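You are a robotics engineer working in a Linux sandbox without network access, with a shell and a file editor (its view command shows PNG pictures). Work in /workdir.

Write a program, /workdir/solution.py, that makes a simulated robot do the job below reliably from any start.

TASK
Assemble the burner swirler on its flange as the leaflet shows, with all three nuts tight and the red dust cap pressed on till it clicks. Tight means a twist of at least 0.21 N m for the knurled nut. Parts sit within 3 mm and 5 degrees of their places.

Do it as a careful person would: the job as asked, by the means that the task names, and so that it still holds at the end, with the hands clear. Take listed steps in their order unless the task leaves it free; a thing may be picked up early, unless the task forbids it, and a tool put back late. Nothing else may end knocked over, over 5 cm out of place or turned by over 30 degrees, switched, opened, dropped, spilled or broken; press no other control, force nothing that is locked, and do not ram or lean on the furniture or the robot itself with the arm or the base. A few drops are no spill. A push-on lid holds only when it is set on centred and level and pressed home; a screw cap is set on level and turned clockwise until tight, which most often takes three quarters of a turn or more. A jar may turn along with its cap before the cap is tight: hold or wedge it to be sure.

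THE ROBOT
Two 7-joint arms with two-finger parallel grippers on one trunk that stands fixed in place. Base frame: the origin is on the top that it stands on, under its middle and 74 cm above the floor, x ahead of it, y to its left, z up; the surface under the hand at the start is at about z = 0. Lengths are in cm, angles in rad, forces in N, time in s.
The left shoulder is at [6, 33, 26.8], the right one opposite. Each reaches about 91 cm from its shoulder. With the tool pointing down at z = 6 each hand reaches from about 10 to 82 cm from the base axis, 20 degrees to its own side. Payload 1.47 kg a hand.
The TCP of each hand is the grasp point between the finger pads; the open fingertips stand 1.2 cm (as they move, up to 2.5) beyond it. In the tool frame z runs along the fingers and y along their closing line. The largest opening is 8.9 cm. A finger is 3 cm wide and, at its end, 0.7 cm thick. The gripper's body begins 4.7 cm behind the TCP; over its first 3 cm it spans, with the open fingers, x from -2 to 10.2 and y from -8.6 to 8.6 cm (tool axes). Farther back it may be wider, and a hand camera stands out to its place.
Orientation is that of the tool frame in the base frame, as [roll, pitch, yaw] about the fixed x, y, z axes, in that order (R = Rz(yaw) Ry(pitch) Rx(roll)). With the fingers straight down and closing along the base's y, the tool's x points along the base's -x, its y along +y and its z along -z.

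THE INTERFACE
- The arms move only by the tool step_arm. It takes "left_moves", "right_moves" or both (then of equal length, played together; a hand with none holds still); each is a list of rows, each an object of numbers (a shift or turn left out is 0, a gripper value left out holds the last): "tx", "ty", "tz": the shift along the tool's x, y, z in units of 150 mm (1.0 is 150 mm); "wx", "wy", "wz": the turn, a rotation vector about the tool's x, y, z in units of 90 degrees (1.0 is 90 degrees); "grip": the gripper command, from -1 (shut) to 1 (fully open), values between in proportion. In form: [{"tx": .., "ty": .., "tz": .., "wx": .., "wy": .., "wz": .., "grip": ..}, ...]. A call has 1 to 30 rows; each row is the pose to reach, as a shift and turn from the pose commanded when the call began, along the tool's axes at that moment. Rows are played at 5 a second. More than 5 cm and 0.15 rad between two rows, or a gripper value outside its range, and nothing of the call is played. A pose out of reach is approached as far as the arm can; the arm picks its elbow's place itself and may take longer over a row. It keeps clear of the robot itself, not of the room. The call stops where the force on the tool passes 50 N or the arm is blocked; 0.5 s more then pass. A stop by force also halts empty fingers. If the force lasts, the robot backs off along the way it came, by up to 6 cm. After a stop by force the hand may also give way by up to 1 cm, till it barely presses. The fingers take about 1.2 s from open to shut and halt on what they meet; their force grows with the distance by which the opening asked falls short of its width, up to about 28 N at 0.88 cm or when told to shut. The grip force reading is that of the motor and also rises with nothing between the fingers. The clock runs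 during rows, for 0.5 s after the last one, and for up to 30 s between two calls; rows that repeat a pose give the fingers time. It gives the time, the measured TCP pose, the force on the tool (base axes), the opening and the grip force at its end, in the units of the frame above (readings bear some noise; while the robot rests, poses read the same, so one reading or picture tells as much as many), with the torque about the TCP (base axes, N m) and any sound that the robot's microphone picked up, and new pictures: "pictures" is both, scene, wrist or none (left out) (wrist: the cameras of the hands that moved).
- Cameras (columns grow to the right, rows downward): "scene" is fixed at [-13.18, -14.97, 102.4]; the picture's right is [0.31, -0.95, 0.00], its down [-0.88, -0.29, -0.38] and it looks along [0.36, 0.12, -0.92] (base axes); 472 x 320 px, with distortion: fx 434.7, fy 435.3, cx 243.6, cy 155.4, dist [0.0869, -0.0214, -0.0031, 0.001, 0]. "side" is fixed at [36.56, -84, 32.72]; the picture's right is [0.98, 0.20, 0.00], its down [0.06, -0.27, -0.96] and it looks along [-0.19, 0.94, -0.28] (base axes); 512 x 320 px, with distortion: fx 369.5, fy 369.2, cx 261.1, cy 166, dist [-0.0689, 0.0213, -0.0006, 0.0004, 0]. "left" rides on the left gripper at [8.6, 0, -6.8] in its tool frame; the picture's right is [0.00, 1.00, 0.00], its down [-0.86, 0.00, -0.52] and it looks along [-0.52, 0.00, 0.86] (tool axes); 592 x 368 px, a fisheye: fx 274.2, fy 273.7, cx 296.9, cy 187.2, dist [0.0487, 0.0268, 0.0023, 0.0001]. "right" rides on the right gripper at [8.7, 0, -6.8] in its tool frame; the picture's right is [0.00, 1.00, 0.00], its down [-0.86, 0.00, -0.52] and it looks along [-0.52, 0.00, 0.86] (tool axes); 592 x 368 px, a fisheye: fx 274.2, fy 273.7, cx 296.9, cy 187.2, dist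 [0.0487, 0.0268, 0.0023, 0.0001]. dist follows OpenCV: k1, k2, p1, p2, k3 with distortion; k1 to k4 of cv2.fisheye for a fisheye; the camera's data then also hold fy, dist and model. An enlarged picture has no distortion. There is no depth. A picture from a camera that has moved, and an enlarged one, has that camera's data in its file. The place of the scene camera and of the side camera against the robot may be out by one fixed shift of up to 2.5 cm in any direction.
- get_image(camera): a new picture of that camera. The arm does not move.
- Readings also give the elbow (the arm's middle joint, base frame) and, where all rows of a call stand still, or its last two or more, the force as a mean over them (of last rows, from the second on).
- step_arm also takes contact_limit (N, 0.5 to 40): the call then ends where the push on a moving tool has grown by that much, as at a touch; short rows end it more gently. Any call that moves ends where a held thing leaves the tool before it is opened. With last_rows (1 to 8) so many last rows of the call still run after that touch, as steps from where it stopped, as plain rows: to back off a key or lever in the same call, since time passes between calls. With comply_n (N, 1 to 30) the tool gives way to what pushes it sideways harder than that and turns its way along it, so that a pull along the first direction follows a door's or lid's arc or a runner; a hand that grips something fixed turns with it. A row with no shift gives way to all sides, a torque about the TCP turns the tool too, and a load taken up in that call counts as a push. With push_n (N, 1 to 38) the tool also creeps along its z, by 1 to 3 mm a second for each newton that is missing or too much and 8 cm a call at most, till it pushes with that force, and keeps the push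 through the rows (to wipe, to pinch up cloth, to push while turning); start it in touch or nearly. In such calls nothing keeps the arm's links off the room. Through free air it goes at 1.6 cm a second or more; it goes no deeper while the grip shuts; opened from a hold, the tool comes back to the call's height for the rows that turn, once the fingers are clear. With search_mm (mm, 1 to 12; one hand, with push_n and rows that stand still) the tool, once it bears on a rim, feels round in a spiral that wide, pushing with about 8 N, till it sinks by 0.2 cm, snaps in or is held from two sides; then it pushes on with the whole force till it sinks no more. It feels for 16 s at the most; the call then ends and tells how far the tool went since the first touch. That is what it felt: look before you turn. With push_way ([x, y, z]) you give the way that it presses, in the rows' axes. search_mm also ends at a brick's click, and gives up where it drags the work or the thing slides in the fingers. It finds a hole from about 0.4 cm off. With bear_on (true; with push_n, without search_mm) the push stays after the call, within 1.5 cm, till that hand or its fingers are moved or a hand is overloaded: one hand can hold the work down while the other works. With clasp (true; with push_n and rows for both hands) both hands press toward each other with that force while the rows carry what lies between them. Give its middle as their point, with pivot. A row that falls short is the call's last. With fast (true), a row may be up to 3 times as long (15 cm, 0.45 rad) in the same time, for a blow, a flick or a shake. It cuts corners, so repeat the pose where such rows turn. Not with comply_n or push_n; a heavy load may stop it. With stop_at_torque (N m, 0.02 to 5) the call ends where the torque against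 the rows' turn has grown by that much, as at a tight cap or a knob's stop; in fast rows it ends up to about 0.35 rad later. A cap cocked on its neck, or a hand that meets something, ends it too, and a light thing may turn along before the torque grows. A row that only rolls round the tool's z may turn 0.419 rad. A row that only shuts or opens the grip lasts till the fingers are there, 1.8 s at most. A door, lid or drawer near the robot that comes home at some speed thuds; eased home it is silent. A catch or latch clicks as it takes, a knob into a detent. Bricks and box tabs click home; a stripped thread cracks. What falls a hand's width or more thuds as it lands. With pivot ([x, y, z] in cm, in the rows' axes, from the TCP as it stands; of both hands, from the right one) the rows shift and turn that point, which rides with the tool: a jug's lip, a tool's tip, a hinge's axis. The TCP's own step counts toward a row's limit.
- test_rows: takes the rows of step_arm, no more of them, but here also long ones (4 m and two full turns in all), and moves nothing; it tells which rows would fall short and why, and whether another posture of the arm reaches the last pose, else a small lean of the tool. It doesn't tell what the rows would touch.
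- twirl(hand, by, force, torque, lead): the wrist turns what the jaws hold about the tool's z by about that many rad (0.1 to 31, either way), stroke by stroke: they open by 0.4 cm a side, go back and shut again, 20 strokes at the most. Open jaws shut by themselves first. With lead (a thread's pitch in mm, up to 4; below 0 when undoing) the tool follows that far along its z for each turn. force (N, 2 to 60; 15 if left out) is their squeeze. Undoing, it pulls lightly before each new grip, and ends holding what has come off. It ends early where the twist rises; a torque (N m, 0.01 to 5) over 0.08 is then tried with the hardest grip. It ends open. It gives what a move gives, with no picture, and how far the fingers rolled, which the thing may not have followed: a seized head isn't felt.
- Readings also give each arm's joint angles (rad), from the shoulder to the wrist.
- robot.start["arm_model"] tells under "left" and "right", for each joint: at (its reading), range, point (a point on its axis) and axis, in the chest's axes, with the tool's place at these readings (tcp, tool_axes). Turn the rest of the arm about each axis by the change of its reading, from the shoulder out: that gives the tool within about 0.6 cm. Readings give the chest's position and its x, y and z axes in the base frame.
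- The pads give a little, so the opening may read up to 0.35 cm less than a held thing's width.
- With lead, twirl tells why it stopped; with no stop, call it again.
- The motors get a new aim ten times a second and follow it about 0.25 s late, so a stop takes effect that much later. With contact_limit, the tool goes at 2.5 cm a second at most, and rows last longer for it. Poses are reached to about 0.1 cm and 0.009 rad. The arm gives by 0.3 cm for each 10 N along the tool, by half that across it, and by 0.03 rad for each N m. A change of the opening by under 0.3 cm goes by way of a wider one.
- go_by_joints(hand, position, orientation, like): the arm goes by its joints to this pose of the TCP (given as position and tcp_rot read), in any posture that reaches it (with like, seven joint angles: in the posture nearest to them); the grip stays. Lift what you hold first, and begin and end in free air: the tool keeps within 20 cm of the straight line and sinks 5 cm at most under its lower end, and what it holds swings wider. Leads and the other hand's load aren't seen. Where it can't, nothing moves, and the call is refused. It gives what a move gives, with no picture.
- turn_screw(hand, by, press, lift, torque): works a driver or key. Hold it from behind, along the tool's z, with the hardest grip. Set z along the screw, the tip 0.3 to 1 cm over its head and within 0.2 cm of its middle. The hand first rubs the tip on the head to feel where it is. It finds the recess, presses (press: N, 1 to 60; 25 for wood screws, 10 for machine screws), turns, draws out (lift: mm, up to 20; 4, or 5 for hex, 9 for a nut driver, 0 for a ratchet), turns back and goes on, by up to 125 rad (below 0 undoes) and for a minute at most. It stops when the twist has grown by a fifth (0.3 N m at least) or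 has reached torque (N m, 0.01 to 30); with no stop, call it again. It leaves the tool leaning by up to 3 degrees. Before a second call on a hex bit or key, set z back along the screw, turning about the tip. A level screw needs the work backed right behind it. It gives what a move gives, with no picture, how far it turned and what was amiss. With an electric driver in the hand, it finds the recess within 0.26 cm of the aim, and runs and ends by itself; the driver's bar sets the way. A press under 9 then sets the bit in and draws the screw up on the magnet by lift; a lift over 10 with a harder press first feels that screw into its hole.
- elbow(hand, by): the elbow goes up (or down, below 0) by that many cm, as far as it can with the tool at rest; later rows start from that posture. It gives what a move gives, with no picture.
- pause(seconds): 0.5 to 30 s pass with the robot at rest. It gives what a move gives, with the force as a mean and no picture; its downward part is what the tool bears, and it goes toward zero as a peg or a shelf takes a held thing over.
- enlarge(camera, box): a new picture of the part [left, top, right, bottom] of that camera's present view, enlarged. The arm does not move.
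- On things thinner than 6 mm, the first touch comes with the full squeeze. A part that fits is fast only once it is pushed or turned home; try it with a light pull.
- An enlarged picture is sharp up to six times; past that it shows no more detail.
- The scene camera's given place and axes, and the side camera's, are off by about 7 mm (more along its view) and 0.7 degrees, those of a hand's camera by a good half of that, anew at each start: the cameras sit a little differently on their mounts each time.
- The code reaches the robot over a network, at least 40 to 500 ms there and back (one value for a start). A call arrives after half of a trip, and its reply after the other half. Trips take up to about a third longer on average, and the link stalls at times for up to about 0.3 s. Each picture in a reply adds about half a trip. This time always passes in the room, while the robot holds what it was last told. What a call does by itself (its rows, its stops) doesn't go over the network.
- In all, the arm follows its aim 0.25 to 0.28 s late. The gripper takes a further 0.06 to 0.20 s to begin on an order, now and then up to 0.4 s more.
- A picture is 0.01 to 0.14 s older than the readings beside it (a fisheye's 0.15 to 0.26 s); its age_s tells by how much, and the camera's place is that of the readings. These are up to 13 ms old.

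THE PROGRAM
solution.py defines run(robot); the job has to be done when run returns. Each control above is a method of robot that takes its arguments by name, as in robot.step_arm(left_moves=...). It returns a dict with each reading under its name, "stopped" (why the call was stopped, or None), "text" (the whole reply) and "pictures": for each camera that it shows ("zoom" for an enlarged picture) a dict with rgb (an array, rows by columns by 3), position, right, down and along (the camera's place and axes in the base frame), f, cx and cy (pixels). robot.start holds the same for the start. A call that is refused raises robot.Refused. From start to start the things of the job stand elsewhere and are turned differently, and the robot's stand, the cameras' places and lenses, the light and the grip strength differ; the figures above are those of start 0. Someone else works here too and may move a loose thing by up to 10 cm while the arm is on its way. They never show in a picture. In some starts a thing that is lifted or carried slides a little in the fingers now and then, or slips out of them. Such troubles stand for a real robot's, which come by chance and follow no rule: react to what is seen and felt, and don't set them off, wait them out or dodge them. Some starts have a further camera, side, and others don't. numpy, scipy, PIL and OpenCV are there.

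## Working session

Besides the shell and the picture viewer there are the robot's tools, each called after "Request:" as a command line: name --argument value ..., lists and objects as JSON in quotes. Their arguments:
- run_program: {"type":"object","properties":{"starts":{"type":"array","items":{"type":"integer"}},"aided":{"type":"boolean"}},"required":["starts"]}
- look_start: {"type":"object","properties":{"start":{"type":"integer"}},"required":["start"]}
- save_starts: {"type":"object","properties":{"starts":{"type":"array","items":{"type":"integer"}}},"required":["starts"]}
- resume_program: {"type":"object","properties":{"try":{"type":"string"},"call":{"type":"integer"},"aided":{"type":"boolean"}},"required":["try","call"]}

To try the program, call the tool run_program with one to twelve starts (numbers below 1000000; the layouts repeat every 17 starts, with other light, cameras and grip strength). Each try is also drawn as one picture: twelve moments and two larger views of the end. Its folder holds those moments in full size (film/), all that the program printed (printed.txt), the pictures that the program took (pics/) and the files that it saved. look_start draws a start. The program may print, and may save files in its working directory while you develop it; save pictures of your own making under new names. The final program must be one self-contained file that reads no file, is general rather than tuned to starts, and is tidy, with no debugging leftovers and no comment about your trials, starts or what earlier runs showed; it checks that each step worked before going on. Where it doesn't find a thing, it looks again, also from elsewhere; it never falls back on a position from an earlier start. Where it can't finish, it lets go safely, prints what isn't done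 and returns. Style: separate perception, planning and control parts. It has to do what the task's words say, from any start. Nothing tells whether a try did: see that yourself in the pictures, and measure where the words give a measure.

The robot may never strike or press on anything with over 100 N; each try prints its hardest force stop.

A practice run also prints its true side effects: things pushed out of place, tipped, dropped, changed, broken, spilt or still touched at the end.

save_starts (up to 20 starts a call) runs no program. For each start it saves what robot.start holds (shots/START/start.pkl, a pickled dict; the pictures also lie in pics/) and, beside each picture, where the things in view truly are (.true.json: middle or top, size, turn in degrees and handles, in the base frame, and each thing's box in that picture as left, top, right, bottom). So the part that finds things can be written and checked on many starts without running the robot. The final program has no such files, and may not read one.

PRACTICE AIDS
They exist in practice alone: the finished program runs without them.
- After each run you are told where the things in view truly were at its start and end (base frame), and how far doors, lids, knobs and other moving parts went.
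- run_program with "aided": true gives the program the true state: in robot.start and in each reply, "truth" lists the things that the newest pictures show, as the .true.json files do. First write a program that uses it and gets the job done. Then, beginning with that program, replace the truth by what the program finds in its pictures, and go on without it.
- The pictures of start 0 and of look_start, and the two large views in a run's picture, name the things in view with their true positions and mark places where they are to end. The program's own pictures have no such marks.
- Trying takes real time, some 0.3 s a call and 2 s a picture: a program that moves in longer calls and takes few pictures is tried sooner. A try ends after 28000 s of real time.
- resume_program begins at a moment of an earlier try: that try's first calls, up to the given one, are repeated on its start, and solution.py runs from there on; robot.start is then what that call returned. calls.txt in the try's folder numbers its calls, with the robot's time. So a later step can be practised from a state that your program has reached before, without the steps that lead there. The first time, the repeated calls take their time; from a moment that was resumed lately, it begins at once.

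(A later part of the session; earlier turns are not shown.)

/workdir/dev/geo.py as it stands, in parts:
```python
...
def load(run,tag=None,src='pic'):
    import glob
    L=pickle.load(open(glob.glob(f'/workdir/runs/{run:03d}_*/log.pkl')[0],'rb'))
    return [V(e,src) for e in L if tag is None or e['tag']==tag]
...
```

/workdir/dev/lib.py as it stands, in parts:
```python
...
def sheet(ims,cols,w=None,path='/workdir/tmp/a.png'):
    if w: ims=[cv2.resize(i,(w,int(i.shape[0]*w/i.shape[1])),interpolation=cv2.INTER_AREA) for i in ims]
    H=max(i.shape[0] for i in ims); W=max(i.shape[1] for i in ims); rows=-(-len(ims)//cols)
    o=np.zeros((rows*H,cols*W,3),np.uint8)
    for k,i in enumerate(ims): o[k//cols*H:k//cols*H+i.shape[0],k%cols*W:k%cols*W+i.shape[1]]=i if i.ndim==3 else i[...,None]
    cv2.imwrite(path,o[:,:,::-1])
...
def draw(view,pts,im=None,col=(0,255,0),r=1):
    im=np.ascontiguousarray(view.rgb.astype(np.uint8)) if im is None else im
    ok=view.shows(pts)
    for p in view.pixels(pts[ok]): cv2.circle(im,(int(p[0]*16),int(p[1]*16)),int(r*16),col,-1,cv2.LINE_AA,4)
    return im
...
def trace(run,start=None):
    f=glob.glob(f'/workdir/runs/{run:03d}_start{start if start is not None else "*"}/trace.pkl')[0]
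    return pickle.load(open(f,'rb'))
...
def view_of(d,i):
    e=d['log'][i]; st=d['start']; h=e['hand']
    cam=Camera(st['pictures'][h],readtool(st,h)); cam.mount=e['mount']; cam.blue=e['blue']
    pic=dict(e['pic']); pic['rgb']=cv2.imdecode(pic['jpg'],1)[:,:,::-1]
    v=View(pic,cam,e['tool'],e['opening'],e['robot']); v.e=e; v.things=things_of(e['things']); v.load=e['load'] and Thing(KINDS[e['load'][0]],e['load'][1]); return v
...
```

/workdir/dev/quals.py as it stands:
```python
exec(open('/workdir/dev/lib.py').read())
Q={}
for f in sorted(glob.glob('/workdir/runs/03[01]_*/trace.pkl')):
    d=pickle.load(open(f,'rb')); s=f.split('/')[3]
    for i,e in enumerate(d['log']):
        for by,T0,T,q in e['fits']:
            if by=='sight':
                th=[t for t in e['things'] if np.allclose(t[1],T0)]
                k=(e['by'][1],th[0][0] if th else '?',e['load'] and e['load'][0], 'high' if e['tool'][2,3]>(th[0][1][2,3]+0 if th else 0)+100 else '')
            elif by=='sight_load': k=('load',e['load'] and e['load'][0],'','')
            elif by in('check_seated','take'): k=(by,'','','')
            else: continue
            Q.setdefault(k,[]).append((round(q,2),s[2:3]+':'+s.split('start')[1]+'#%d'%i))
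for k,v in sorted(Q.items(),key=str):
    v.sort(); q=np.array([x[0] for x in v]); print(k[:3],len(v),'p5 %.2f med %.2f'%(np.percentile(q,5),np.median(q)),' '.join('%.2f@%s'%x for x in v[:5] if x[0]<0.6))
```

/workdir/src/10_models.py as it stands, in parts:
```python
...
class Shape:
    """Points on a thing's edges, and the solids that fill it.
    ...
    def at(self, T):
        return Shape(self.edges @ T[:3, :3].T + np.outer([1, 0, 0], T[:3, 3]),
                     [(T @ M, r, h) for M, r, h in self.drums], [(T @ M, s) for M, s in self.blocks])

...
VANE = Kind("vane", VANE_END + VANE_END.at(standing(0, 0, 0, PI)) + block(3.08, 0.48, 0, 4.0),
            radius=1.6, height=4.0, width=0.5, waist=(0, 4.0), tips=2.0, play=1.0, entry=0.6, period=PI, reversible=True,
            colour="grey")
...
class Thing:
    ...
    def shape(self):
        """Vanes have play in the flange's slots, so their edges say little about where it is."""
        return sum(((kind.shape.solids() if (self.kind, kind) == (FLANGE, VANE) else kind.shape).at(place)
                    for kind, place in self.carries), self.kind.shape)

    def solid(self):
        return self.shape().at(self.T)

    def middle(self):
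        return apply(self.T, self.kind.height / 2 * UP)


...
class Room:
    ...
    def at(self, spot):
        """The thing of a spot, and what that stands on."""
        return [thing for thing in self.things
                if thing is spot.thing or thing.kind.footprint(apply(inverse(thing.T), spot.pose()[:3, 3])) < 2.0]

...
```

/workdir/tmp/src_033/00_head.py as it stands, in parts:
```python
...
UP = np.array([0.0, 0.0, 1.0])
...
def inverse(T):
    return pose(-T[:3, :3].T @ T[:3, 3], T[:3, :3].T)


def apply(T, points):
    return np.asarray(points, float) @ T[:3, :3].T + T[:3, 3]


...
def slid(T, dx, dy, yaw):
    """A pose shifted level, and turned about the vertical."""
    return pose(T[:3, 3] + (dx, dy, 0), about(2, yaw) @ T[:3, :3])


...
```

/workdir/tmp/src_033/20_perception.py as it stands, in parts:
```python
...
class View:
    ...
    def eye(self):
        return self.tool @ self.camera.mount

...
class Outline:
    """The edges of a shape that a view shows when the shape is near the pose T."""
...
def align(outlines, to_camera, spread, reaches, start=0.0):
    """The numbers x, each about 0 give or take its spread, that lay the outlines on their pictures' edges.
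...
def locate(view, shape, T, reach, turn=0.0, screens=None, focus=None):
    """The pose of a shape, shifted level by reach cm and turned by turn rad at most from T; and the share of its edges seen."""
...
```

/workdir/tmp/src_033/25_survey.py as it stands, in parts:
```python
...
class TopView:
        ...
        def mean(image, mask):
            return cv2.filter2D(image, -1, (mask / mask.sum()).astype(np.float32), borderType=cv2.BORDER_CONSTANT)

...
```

```bash
cd /workdir; grep "EXAMINED\|FAILED\|HEARD\|SEARCH\|FOUND\|== \|NOT HOME\|shut\|come_down by" runs/034_start77/trace.txt | cut -c1-150 | awk '$1>1330' | grep -v "vane NONE\|SEARCH\|FOUND" | tail -42; sed -n 1,118p src/10_models.py
```

```text
1376.2   come_down by -2.36 limit 5 -> ok [32.23 45.41  4.14] F [0.3 0.2 0.8]
1378.0   shut 3.94 28.5
1381.3 FAILED-RAISED the vane is gone from the fingers or its place ['__init__', 'take', 'fetch', 'fit_one']
1421.4   EXAMINED vane #[171, 172, 173, 174] near [33.9 43.4  2. ] q=0.97 at [32.12 44.01  2.2 ] lean 90 truth [32.1 44.   2.3] 90
1421.4 == regrasp vane: right at [32.36 46.    2.2 ] lean 90 pitch -35 heading -97 w 3.2 cost 3.4 call 699
1460.2 FAILED-RAISED the vane is not where it was ['__init__', 'sight', 'come_down', 'take']
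1505.2   EXAMINED vane #[180, 181, 182, 183] near [33.9 43.4  2. ] q=0.95 at [32.1  43.99  2.24] lean 90 truth [32.1 44.   2.3] 90
1505.2 == regrasp vane: left at [31.86 42.    2.24] lean 90 pitch -20 heading 83 w 3.2 cost 2.2 call 732
1549.5   come_down by -2.38 limit 5 -> ok [32.36 46.06  3.96] F [-0.1 -0.6  0. ]
1550.7   shut 3.96 27.7
1554.5 FAILED-RAISED the vane is gone from the fingers or its place ['__init__', 'take', 'fetch', 'fit_one']
1594.8   EXAMINED vane #[190, 191, 192, 193] near [33.9 43.4  2. ] q=0.96 at [32.14 44.    2.23] lean 90 truth [32.1 44.   2.3] 90
1594.8 == regrasp vane: left at [31.9  42.02  2.23] lean 90 pitch -27 heading 83 w 3.2 cost 2.8 call 771
1640.0   come_down by -1.97 limit 5 -> ok [32.38 46.23  4.19] F [-0.5 -0.3  0.4]
1641.7   shut 3.99 27.5
1645.0 FAILED-RAISED the vane is gone from the fingers or its place ['__init__', 'take', 'fetch', 'fit_one']
1686.0   EXAMINED vane #[200, 201, 202, 203] near [33.9 43.4  2. ] q=0.97 at [32.14 44.02  2.21] lean 89 truth [32.1 44.   2.3] 90
1686.0 == regrasp vane: right at [31.89 42.04  2.21] lean 90 pitch -27 heading -97 w 3.2 cost 3.8 call 812
1730.9 FAILED-RAISED the vane is not where it was ['__init__', 'sight', 'come_down', 'take']
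1778.5   EXAMINED vane #[210, 211, 212, 213] near [33.9 43.4  2. ] q=0.94 at [32.15 44.02  2.22] lean 90 truth [32.1 44.   2.3] 90
1778.5 == regrasp vane: left at [31.89 42.03  2.22] lean 90 pitch -20 heading 83 w 3.2 cost 2.2 call 852
1822.2   come_down by -2.06 limit 5 -> ok [32.4  46.09  4.14] F [ 0.1 -0.5 -0.7]
1823.9   shut 3.96 27.7
1827.2 FAILED-RAISED the vane is gone from the fingers or its place ['__init__', 'take', 'fetch', 'fit_one']
1867.5   EXAMINED vane #[220, 221, 222, 223] near [33.9 43.4  2. ] q=0.94 at [32.15 44.01  2.24] lean 89 truth [32.1 44.   2.3] 90
1867.5 == regrasp vane: left at [32.39 46.    2.24] lean 90 pitch -20 heading 83 w 3.2 cost 2.7 call 891
1913.4   come_down by -2.42 limit 5 -> ok [32.39 46.    3.96] F [-0.1 -1.6  2.4]
1914.8   shut 3.96 27.8
1918.2 FAILED-RAISED the vane is gone from the fingers or its place ['__init__', 'take', 'fetch', 'fit_one']
1960.1   EXAMINED vane #[230, 231, 232, 233] near [33.9 43.4  2. ] q=0.93 at [32.15 44.02  2.28] lean 89 truth [32.1 44.   2.3] 90
1960.1 == regrasp vane: left at [32.39 46.    2.28] lean 90 pitch -20 heading 83 w 3.2 cost 2.7 call 933
2005.8   come_down by -2.31 limit 5 -> ok [32.41 46.15  4.05] F [-0.2  0.3 -0.4]
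2007.0   shut 3.94 28.0
2010.3 FAILED-RAISED the vane is gone from the fingers or its place ['__init__', 'take', 'fetch', 'fit_one']
2049.9   EXAMINED vane #[240, 241, 242, 243] near [33.9 43.4  2. ] q=0.97 at [32.16 44.03  2.21] lean 90 truth [32.2 44.   2.3] 90
2049.9 == regrasp vane: left at [31.91 42.05  2.21] lean 90 pitch -35 heading 83 w 3.2 cost 2.5 call 973
2094.4   come_down by -1.98 limit 5 -> ok [32.06 43.52  4.58] F [-0.1 -0.3 -0.2]
2095.8   shut 3.25 27.9
2098.0 == set down: left at [ 51.6 -19.6   0. ] lean 0 pitch 55 heading 30 cost 1.5 call 986
2109.3 == set down: left at [ 39.6  -21.6    0.42] lean 90 pitch -35 heading 92 cost 1.5 call 991
2153.2   EXAMINED vane #[248, 249, 250, 251] near [ 39.6  -19.6    0.42] q=0.96 at [ 39.65 -19.12   0.25] lean 87 truth [ 39.6 -19.1   0.3] 90
2153.2 FAILED-RAISED a vane could not be fitted ['fit_one', 'assemble', 'run', 'run']


# ======================================================================
# Models: the parts as the leaflet shows them, and the robot's body
# ======================================================================

@dataclass
class Shape:
    """Points on a thing's edges, and the solids that fill it.

    Each edge row holds the point, the edge's direction and, on a curved side that only shows in outline, its normal."""
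    edges: np.ndarray = field(default_factory=lambda: np.zeros((0, 3, 3)))
    drums: list = field(default_factory=list)    # (pose of the middle, radius, half height)
    blocks: list = field(default_factory=list)   # (pose of the middle, half sizes)

    @property
    def points(self):
        return self.edges[:, 0]

    def __add__(self, other):
        return Shape(np.vstack([self.edges, other.edges]), self.drums + other.drums, self.blocks + other.blocks)

    def at(self, T):
        return Shape(self.edges @ T[:3, :3].T + np.outer([1, 0, 0], T[:3, 3]),
                     [(T @ M, r, h) for M, r, h in self.drums], [(T @ M, s) for M, s in self.blocks])

    def near(self, point, reach=12.0):
        """Its solids that come within reach of a point."""
        return Shape(drums=[solid for solid in self.drums if Shape(drums=[solid]).distance(point) < reach],
                     blocks=[solid for solid in self.blocks if Shape(blocks=[solid]).distance(point) < reach])

    def corners(self):
        """Some points that span it."""
        return self.points[~self.edges[:, 2].any(1)][::3]

    def solids(self):
        return Shape(drums=self.drums, blocks=self.blocks)

    def distance(self, points):
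        """How far each point is from the solids; below 0 inside."""
        best = np.full(points.shape[:-1], 99.0)
        gaps = [np.abs(apply(inverse(M), points)) - half for M, half in self.blocks]
        for M, radius, half in self.drums:
            p = apply(inverse(M), points)
            gaps.append(np.stack([np.hypot(p[..., 0], p[..., 1]) - radius, np.abs(p[..., 2]) - half], -1))
        for gap in gaps:
            best = np.minimum(best, np.linalg.norm(np.maximum(gap, 0), axis=-1) + np.minimum(gap.max(-1), 0))
        return best

    def hides(self, points, eye, skin=0.02):
        """Whether a solid lies between each point and the eye."""
        hidden = np.zeros(len(points), bool)
        solids = [(M, half - skin, 0) for M, half in self.blocks]
        solids += [(M, np.array([r, r, h]) - skin, r - skin) for M, r, h in self.drums]
        for M, half, radius in solids:
            p = apply(inverse(M), points)
            ray = apply(inverse(M), eye) - p + 1e-9
            a, b = (-half - p) / ray, (half - p) / ray
            enter, leave = np.minimum(a, b).max(1), np.maximum(a, b).min(1)
            if radius:
                square = (ray[:, :2] ** 2).sum(1)
                middle = -(p[:, :2] * ray[:, :2]).sum(1) / square
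                chord = np.sqrt(np.maximum(middle ** 2 - ((p[:, :2] ** 2).sum(1) - radius ** 2) / square, 0))
                enter, leave = np.maximum(enter, middle - chord), np.minimum(leave, middle + chord)
            hidden |= (leave > enter) & (leave > 0) & (enter < 1)
        return hidden


def edges(points, directions, normals=0.0):
    return Shape(np.stack(np.broadcast_arrays(points, directions, normals), -2).reshape(-1, 3, 3))


def circle(radius, z, count=40):
    angles = np.arange(count) * 2 * PI / count
    return edges(polar(radius, angles, z), polar(1, angles + PI / 2))


def line(a, b, spacing=0.3):
    a, b = np.array(a, float), np.array(b, float)
    count = max(3, int(np.linalg.norm(b - a) / spacing))
    return edges(a + (b - a) * (np.arange(count)[:, None] + 0.5) / count, unit(b - a))


FACETS = 36


def side(lower, upper):
    """The curved side between two circles, each given as (radius, z)."""
    meridian = line((lower[0], 0, lower[1]), (upper[0], 0, upper[1]), 0.25)
    meridian.edges[:, 2] = np.cross([0, 1, 0], meridian.edges[:, 1])
    return copies(meridian, around(0.0, 0, FACETS, 0.0))


def oblong(length, width, z, spacing=0.3):
    corners = [(sx * length / 2, sy * width / 2, z) for sx, sy in ((1, 1), (-1, 1), (-1, -1), (1, -1))]
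    return sum((line(corners[i - 1], corners[i], spacing) for i in range(4)), Shape())


def drum(radius, bottom, top):
    return Shape(drums=[(standing(0, 0, (bottom + top) / 2), radius, (top - bottom) / 2)])


def block(length, width, bottom, top):
    return Shape(blocks=[(standing(0, 0, (bottom + top) / 2), np.array([length, width, top - bottom]) / 2)])


def board(foot, ridge, height, width):
    """A thin board that leans from x = foot on the table to x = ridge."""
    T = pose((foot, 0, 0), about(1, np.arctan2(ridge - foot, height)))
    return block(0.4, width, 0, np.hypot(ridge - foot, height)).at(T)


def copies(shape, places):
    return sum((shape.at(T) for T in places), Shape())


@dataclass(eq=False)
class Kind:
```

```bash
cd /workdir; cat dev/cases.py | head -60; cat dev/t_cases.py | head -60; cat dev/fake.py | head -90; for s in 74 76; do grep -B3 -A8 "FAILED.*flange" runs/034_start$s/trace.txt | cut -c1-170 | head -40; done
```

```text
# collects every state of the spill runs in which a loose part was not where the survey had it -> tmp/cases.pkl
exec(open('/workdir/dev/fake.py').read())
out=[]
for f in sorted(glob.glob('/workdir/runs/027_*/trace.pkl'))+sorted(glob.glob('/workdir/runs/03*_*/trace.pkl')):
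    d=pickle.load(open(f,'rb')); d.pop('log'); tag=f.split('/')[-2].replace('_start','.')[1:]
    if not d['states']: continue
    for p in d['start']['pictures'].values(): p['rgb']=np.zeros(p['rgb'].shape,np.uint8)
    seen=[(n,T) for n,T,c in d['states'][0]['things']]
    for i,S in enumerate(d['states']):
        if 'failed' in S: continue
        for j,(n,T,c) in enumerate(S['things']):
            if n in('flange','vane holder') or any(n==m and np.abs(T-U).max()<.4 for m,U in seen): continue
            seen.append((n,T)); out.append(dict(tag=f'{tag}.{i}',d=dict(start=d['start']),S=S,j=j))
pickle.dump(out,open('/workdir/tmp/cases.pkl','wb')); print(len(out))
exec(open('/workdir/dev/fake.py').read())
TRIES=6
def all_cases():
    for c in pickle.load(open('/workdir/tmp/cases.pkl','rb')):
        rig=rig_of(c['d'],c['S']); yield c['tag'],rig,rig.room.things[c['j']]
def run_case(tag,rig,th):
    kind=th.kind; room=rig.room; LOG.clear(); t0=time.time(); F=room.of_kind(FLANGE)[0]
    head='%s %s %s L%.0f:'%(tag,kind.name.split()[-1],th.middle().round(1),np.degrees(lean_of(th.T)))
    room.supplies=lambda k:[[Spot(t) for t in room.of_kind(k) if t is th or t is STAT.get('laid')]]
    for h in rig.hands: h.grip(8.9)
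    try: fit_one(rig,kind,room.free_seats(kind)); ok='ok'
    except Failed as e: ok='FAIL'
    print(ok,head,' '.join(LOG).replace(' >','>')[:170],'%.0fs'%(time.time()-t0),flush=True)
if __name__=='__main__':
    a=sys.argv[1:]
    for i,(tag,rig,th) in enumerate(all_cases()):
        if a[0] in('even','odd'):
            if i%2!=(a[0]=='odd'): continue
        elif not any(x in(tag,th.kind.name.split()[-1]) for x in a): continue
        run_case(tag,rig,th)
exec(open('/workdir/dev/lib.py').read())
class FakeRobot: pass
def rig_of(d,S=None):
    S=S or d['states'][0]; r=FakeRobot(); r.start=d['start']; rig=Rig(r); rig.readings=dict(S['readings'])
    rig.room=Room(S['table'],S['size'],Shape(drums=S['fixtures'][0],blocks=S['fixtures'][1]),S['clutter'],things_of(S['things']))
    for h in rig.hands: h.aim=h.tool(); h.resting=S.get('resting',{}).get(h.name,False); h.camera.mount,h.camera.blue=S['cams'][h.name]
    return rig
LOG=[]; STAT={'legs':0}
def _swing(s,q):
    T=s.arm.tool(q); r=s.rig.readings; STAT['legs']+=1
    r[s.name+'_joint angles']=q; r[s.name+'_position']=T[:3,3]; r[s.name+'_tcp_rot']=Rotation.from_matrix(T[:3,:3]).as_euler('xyz'); s.aim=T
Hand.swing=_swing
Hand.grip=lambda s,w:s.rig.readings.update({s.name+'_opening':w})
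Hand.look=lambda s,p=None:None
def deg(v): return '%s%.0f'%(v.hand.name[0],np.degrees(pitch_of(v.tool())))+('/' if v.way[2]<.99 else '')+('c%.0f'%v.cost if v.cost>2.5 else '')
def take(visit,kind):
    h=visit.hand; w=kind.width_along((visit.turn@visit.grasp)[:3,1]); h.grip(w+kind.play); LOG.append(deg(visit)); h.travel(visit.q); h.grip(w)
    h.rig.room.remove(visit.spot); h.load=Thing(kind,inverse(visit.turn@visit.grasp))
def put(hand,seats):
    kind=hand.load.kind; v=plan_put(hand,hand.load,seats)
    if not v: raise BadHold('noput')
    hand.travel(v.q); hand.load=None; hand.grip(hand.opening()+RELEASE); v.spot.thing.carries.append((kind,v.spot.place)); LOG.append('>c%.0f'%v.cost if v.cost>2.5 else '>'); return v.spot
def set_down(hand):
    kind=hand.load.kind; v=plan_set_down(hand,hand.load); LOG.append('_'+deg(v)+'(%.0f,%.0f)'%tuple(v.spot.pose()[:2,3])); hand.travel(v.q); hand.load=None
    T=v.spot.thing.T
    if lean_of(T)<.4: T=standing(*T[:2,3],0,yaw_of(T))
    if kind.reversible and T[2,2]<-.5: T=T@pose(kind.height*UP,about(0,PI))
    LOG.append('L%.0f'%np.degrees(lean_of(T))); STAT['laid']=Thing(kind,raised(T,-apply(T,kind.shape.points)[:,2].min())); return STAT['laid']
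def examine(rig,kind,middle):
    n=len(views_round(rig,middle,9+1.8*kind.size()))
    if n<4: LOG.append('views%d'%n)
    return STAT['laid']
def tighten(rig,spot):
    v,roll=plan_strokes(rig.hands,spot); v.hand.grip(3.5); v.hand.travel(v.q); LOG.append('t%s%.1f'%(v.hand.name[0],roll))
def press_cap(rig,spot):
    v=plan_press(rig.hands,spot); v.hand.grip(0); v.hand.travel(v.q); LOG.append('p')
def back_off(hand): pass
def check_seated(*a): pass
def find_again(rig,thing): LOG.append('refind')
_rec=recover
def recover(rig,trouble):
    import io,contextlib
    LOG.append('!'+str(trouble)[:22]+'!')
    with contextlib.redirect_stdout(io.StringIO()): _rec(rig,trouble)
def layout_trace(n):
    for f in sorted(glob.glob('/workdir/runs/*/trace.pkl'),reverse=True):
        if int(f.split('start')[1].split('/')[0])%17==n:
            d=pickle.load(open(f,'rb')); d.pop('log')
            if d['states'] and len(d['states'][0]['things'])>=10 and 'failed' not in d['states'][0]: return d
def plan_view(rig,marks=(),scale=4.5,size=(620,700)):
    room=rig.room; ys,xs=np.mgrid[:size[0],:size[1]]; P=np.stack([85-ys/scale,85-xs/scale,0*xs+1.],-1); im=np.full(size+(3,),255,np.uint8)
    p=apply(inverse(room.table),P); im[(p[...,:2]>0).all(-1)&(p[...,:2]<room.size).all(-1)]=(200,220,245)
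    im[room.distance(P+20*UP)<-.7]=(190,190,190); im[room.distance(P)<-.7]=(120,120,120)
    px=lambda q:(int((85-q[1])*scale),int((85-q[0])*scale))
    for t in room.things+rig.feet:
        for q in apply(t.T,t.shape().points)[::2] if len(t.shape().points) else apply(t.T,circle(t.kind.radius,0).points): cv2.circle(im,px(q),0,(200,0,0) if t.kind is CAP else (0,0,0),-1)
    for balls,col in marks:
        for b in balls: cv2.circle(im,px(b),int(b[3]*scale),col,1)
    return im
def check_vanes(rig):
    flange=rig.room.of_kind(FLANGE)[0]; n=len(views_round(rig,flange.middle(),15))
    if n<4: LOG.append('cv%d'%n)
    if rig.room.next_step() is COVER:
        P=[plan_pinch(rig.hands,Spot(flange,p)) for p in SLOTS]; LOG.append('pinch['+','.join('-' if not v else '%.0f'%v.cost for v in P)+']')
1517.3   see #161 take/fetch q=0.93 d=[-0.04  0.    0.  ] yaw 0.000 lean 0.000
1524.0   see #162 sight_load/sight q=0.97 d=[-0.01  0.03 -0.03] yaw -0.000 lean 0.012
1524.0   see #162 sight/line_up q=0.48 d=[-0.18 -0.05  0.  ] yaw -0.001 lean 0.000
1524.0 FAILED-RAISED the flange is not where it was ['__init__', 'sight', 'line_up', 'put']
1526.0   SEARCH flange [36.84 17.01  3.5 ] call 863
1558.0   see #166 orient/search q=0.62 d=[-0.01  0.02  0.  ] yaw 0.009 lean 0.000
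1558.0   FOUND flange [36.85 16.95  3.5 ]
1567.1   see #167 sight_load/sight q=0.94 d=[-0.01  0.01 -0.01] yaw -0.001 lean 0.004
1567.1   see #167 sight/line_up q=0.47 d=[-0.14  0.    0.  ] yaw -0.004 lean 0.000
1567.1 FAILED-RAISED the flange is not where it was ['__init__', 'sight', 'line_up', 'put']
1567.1   SEARCH flange [36.85 16.95  3.5 ] call 884
1589.6   see #169 orient/search q=0.63 d=[-0.13  0.06  0.  ] yaw -0.005 lean 0.000
1589.6   FOUND flange [36.72 16.99  3.5 ]
1598.3   see #172 sight_load/sight q=0.96 d=[ 0.01 -0.02 -0.41] yaw -0.001 lean 0.012
1598.3   see #172 sight/line_up q=0.58 d=[-0.    0.03  0.  ] yaw -0.010 lean 0.000
1602.7   see #173 sight_load/sight q=0.99 d=[0.02 0.01 0.01] yaw -0.000 lean 0.005
1602.7   see #173 sight/line_up q=0.80 d=[-0.11 -0.14  0.  ] yaw 0.000 lean 0.000
1606.5   centred [ 0.06 -0.02  1.12] calls 3
1468.0   see #126 take/fetch q=0.96 d=[0.01 0.02 0.  ] yaw 0.000 lean 0.000
1476.7   see #127 sight_load/sight q=0.75 d=[-0.01  0.02 -0.02] yaw 0.000 lean 0.007
1476.7   see #127 sight/line_up q=0.50 d=[ 0.17 -0.12  0.  ] yaw -0.001 lean 0.000
1476.7 FAILED-RAISED the flange is not where it was ['__init__', 'sight', 'line_up', 'put']
1476.7   SEARCH flange [38.33 13.62  3.5 ] call 769
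1504.0   see #131 orient/search q=0.67 d=[-0.01  0.06  0.  ] yaw -0.006 lean 0.000
1504.0   FOUND flange [38.42 13.48  3.5 ]
1514.4   see #132 sight_load/sight q=0.77 d=[ 0.   -0.02  0.01] yaw -0.000 lean 0.011
1514.4   see #132 sight/line_up q=0.58 d=[0.12 0.11 0.  ] yaw 0.006 lean 0.000
1520.7   see #133 sight_load/sight q=0.91 d=[0.01 0.   0.01] yaw -0.001 lean 0.005
1520.7   see #133 sight/line_up q=0.77 d=[-0.26 -0.2   0.  ] yaw 0.000 lean 0.000
1525.5   centred [-0.01 -0.01  1.16] calls 3
```

```bash
cd /workdir; cat > dev/hits.py <<'EOF'
exec(open('/workdir/dev/lib.py').read())
# hits.py RUN START:INDEX ... : which outline points of the sighted thing lie on an edge
run=int(sys.argv[1]); ims=[]
for a in sys.argv[2:]:
    s,i=map(int,a.split(':')); d=trace(run,s); v=view_of(d,i); im=np.ascontiguousarray(v.rgb.astype(np.uint8))
    by,T0,T,q=[f for f in v.e['fits'] if f[0]=='sight'][0]
    th=[t for t in v.things if np.allclose(t.T,T0)][0]
    scr=sum((t.solid() for t in v.things if t is not th),Shape())
    if v.load: scr=scr+v.load.solid().at(v.tool)
    o=Outline(v,th.shape(),T,scr); tc=inverse(v.eye())
    x,(h,)=align([o],lambda x,_:tc@slid(T,x[0],x[1],0),(0.01,0.01),(4,))
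    P=apply(T,o.points); im=draw(v,P[h],im,(0,255,0),im.shape[1]/500); im=draw(v,P[~h],im,(255,0,0),im.shape[1]/500); print(a,q,h.mean(),len(h),im.shape)
    ims.append(cv2.resize(im,(700,700*im.shape[0]//im.shape[1])))
sheet(ims,2)
EOF
python3 dev/hits.py 34 74:162 76:127; python3 dev/quals.py 034 2>&1 | tail -30
```

```text
74:162 0.48134991119005327 0.4706927175843694 563 (592, 592, 3)
76:127 0.498046875 0.4911242603550296 507 (368, 592, 3)
('check_seated', '', '') 469 p5 0.90 med 0.99 0.59@1:53#102
('come_down', 'copper ring', None) 50 p5 0.78 med 0.90 
('come_down', 'cover', None) 50 p5 0.66 med 0.84 0.13@0:42#94
('come_down', 'dust cap', None) 44 p5 0.90 med 1.00 
('come_down', 'flange', None) 138 p5 0.67 med 0.85 0.44@0:40#139 0.50@0:40#145 0.51@0:40#151
('come_down', 'hub cone', None) 50 p5 0.89 med 0.93 0.00@0:47#82
('come_down', 'nozzle', None) 44 p5 0.97 med 0.99 
('come_down', 'nut', None) 154 p5 0.92 med 0.99 0.00@0:39#127 0.00@0:45#118
('come_down', 'vane holder', None) 445 p5 0.58 med 0.83 0.19@0:37#116 0.20@0:37#98 0.21@0:37#157 0.38@0:37#151 0.39@0:37#86
('come_down', 'vane', None) 8 p5 0.68 med 0.98 
('line_up', 'flange', 'copper ring') 76 p5 0.00 med 0.73 0.00@0:35#130 0.00@0:36#138 0.00@0:36#144 0.00@0:36#150 0.00@0:36#156
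('line_up', 'flange', 'cover') 44 p5 0.71 med 0.82 
('line_up', 'flange', 'dust cap') 42 p5 0.63 med 0.77 0.55@1:48#139
('line_up', 'flange', 'hub cone') 44 p5 0.70 med 0.81 
('line_up', 'flange', 'nozzle') 44 p5 0.74 med 0.81 
('line_up', 'flange', 'nut') 148 p5 0.43 med 0.79 0.41@1:38#129 0.41@1:38#184 0.42@1:38#144 0.42@1:38#164 0.42@1:38#169
('line_up', 'flange', 'vane') 422 p5 0.72 med 0.84 
('load', 'copper ring', '') 82 p5 0.50 med 0.88 0.27@0:36#183 0.36@0:42#154 0.41@0:42#153 0.47@0:36#182 0.50@0:36#216
('load', 'cover', '') 114 p5 0.50 med 0.77 0.16@0:39#96 0.17@0:39#97 0.40@0:34#97 0.42@0:34#96 0.49@0:39#96
('load', 'dust cap', '') 42 p5 0.73 med 0.89 
('load', 'hub cone', '') 45 p5 0.72 med 0.84 
('load', 'nozzle', '') 44 p5 0.83 med 0.93 
('load', 'nut', '') 157 p5 0.64 med 0.89 0.46@1:58#145 0.52@0:41#111 0.58@1:59#125 0.59@1:38#124
('load', 'vane', '') 423 p5 0.79 med 0.93 
('press_cap', 'flange', None) 21 p5 0.73 med 0.82 
('take', '', '') 404 p5 0.62 med 0.82 0.47@0:42#105 0.49@0:36#95 0.49@1:46#99 0.49@1:53#99 0.52@1:48#99
```

View /workdir/tmp/a.png

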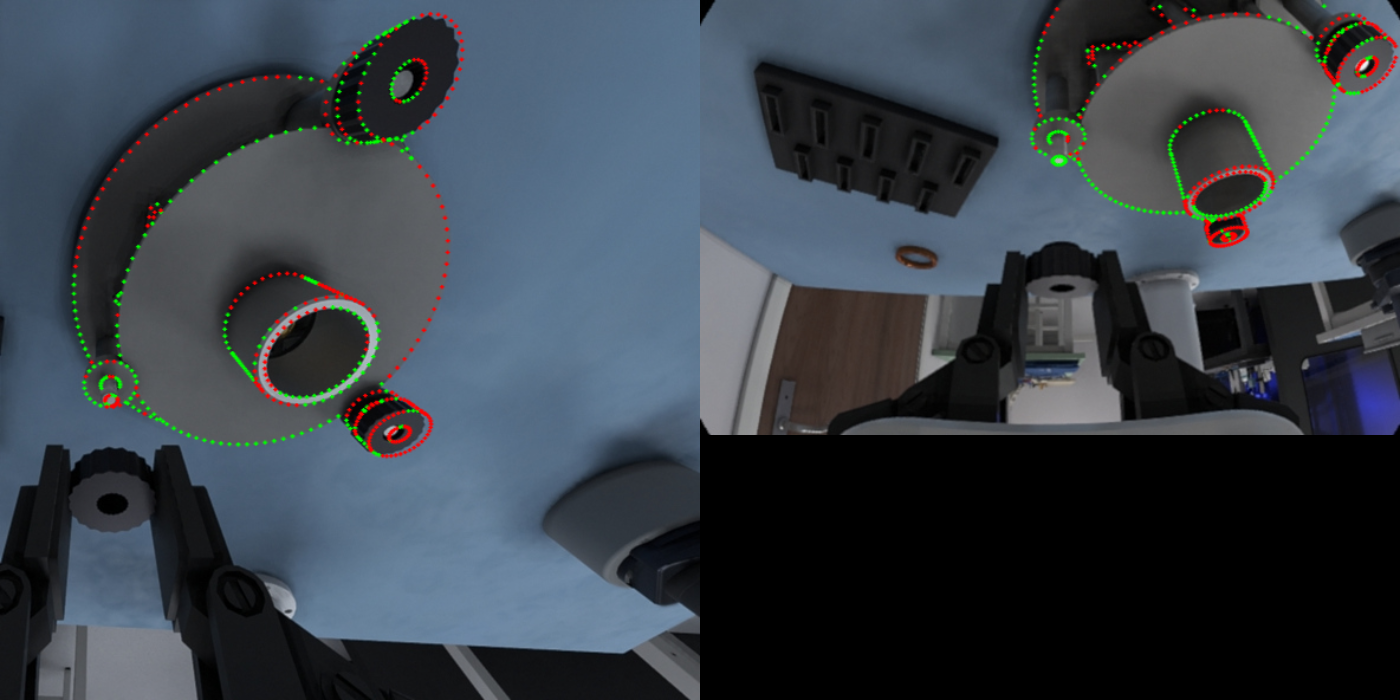

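```bash
cd /workdir; cat > dev/t_local.py <<'EOF'
exec(open('/workdir/dev/lib.py').read())
for s in (73,77):
    d=trace(34,s); L=d['log']; n=0
    for i,e in enumerate(L):
        for by,T0,T,q in e['fits']:
            if by!='sight' or e['load']: continue
            v=view_of(d,i); th=[t for t in v.things if np.allclose(t.T,T0)]
            if not th or th[0].kind is not VANE: continue
            th=th[0]; scr=sum((t.solid() for t in v.things if t is not th),Shape())
            T2,q2=locate(v,VANE.shape,T0,0.1,0.1,scr)
            t=min((t for t in e['truth'] if 'swirl' in t['name']),key=lambda t:np.linalg.norm(th.middle()-t['centre']))
            err=lambda X:np.linalg.norm((apply(X,2*UP)-t['centre'])[:2])
            n+=1
            if n<24: print(s,i,e['hand'][0],'pts',len(Outline(v,VANE.shape,T0,scr).points),'prior %.2f | wide %.2f q%.2f | local %.2f q%.2f'%(err(T0),err(T),q,err(T2),q2))
EOF
python3 dev/t_local.py
```

```text
73 68 l pts 66 prior 0.44 | wide 0.48 q0.63 | local 0.48 q0.71
73 69 l pts 66 prior 0.48 | wide 0.52 q0.61 | local 0.52 q0.62
73 78 l pts 44 prior 0.05 | wide 0.32 q0.50 | local 0.15 q1.00
73 79 l pts 41 prior 0.32 | wide 0.64 q0.39 | local 0.22 q0.27
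73 88 l pts 44 prior 0.04 | wide 0.34 q0.59 | local 0.14 q1.00
73 89 l pts 42 prior 0.34 | wide 0.64 q0.40 | local 0.24 q0.29
73 98 l pts 44 prior 0.04 | wide 0.55 q0.64 | local 0.12 q1.00
73 99 l pts 51 prior 0.55 | wide 0.19 q0.66 | local 0.69 q0.35
73 108 l pts 42 prior 0.04 | wide 0.34 q0.50 | local 0.11 q0.98
73 109 l pts 40 prior 0.34 | wide 1.02 q0.36 | local 0.31 q0.30
73 146 r pts 43 prior 0.04 | wide 0.01 q1.00 | local 0.01 q0.98
73 147 r pts 33 prior 0.01 | wide 0.23 q0.89 | local 0.04 q1.00
73 156 l pts 40 prior 0.03 | wide 0.22 q0.53 | local 0.11 q1.00
73 157 l pts 35 prior 0.22 | wide 0.55 q0.63 | local 0.17 q0.34
73 166 l pts 40 prior 0.04 | wide 0.39 q0.59 | local 0.05 q1.00
73 167 l pts 40 prior 0.39 | wide 0.72 q0.62 | local 0.30 q0.30
73 176 l pts 38 prior 0.03 | wide 0.04 q1.00 | local 0.04 q1.00
73 177 l pts 36 prior 0.04 | wide 0.21 q0.94 | local 0.06 q1.00
73 186 r pts 43 prior 0.03 | wide 0.31 q0.40 | local 0.13 q1.00
73 195 r pts 43 prior 0.04 | wide 0.46 q0.63 | local 0.10 q1.00
73 196 r pts 44 prior 0.46 | wide 0.64 q0.37 | local 0.41 q0.25
73 205 r pts 40 prior 0.03 | wide 0.42 q0.70 | local 0.14 q1.00
73 206 r pts 45 prior 0.42 | wide 0.14 q0.88 | local 0.40 q0.56
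77 66 l pts 61 prior 0.05 | wide 0.02 q1.00 | local 0.07 q0.97
77 67 l pts 52 prior 0.02 | wide 0.09 q0.95 | local 0.10 q0.92
77 76 l pts 61 prior 0.05 | wide 0.38 q0.82 | local 0.12 q0.98
77 77 l pts 59 prior 0.38 | wide 0.09 q0.95 | local 0.13 q0.98
77 86 l pts 61 prior 0.07 | wide 0.10 q1.00 | local 0.09 q0.98
77 87 l pts 51 prior 0.10 | wide 0.10 q0.98 | local 0.10 q0.98
77 96 r pts 20 prior 0.04 | wide 0.07 q0.87 | local 0.10 q1.00
77 97 r pts 2 prior 0.07 | wide 0.07 q0.00 | local 0.07 q0.00
77 106 l pts 61 prior 0.07 | wide 0.49 q0.80 | local 0.07 q0.97
77 107 l pts 59 prior 0.49 | wide 0.04 q0.98 | local 0.21 q1.00
77 116 l pts 62 prior 0.06 | wide 0.16 q0.81 | local 0.05 q0.97
77 117 l pts 52 prior 0.16 | wide 0.03 q0.98 | local 0.08 q0.94
77 126 l pts 79 prior 0.05 | wide 0.19 q0.91 | local 0.05 q0.91
77 127 l pts 51 prior 0.19 | wide 0.06 q0.90 | local 0.04 q0.90
77 136 l pts 67 prior 0.06 | wide 0.64 q0.82 | local 0.05 q1.00
77 137 l pts 56 prior 0.64 | wide 0.99 q0.67 | local 0.23 q0.98
77 146 r pts 11 prior 0.01 | wide 0.01 q0.00 | local 0.01 q0.00
77 155 l pts 63 prior 0.04 | wide 0.21 q0.76 | local 0.03 q0.98
77 156 l pts 53 prior 0.21 | wide 0.05 q0.99 | local 0.08 q1.00
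77 165 l pts 76 prior 0.02 | wide 0.68 q0.85 | local 0.03 q0.89
77 166 l pts 61 prior 0.68 | wide 0.90 q0.69 | local 0.44 q0.72
77 175 r pts 0 prior 0.02 | wide 0.02 q0.00 | local 0.02 q0.00
77 184 l pts 89 prior 0.01 | wide 0.40 q0.82 | local 0.04 q0.96
```

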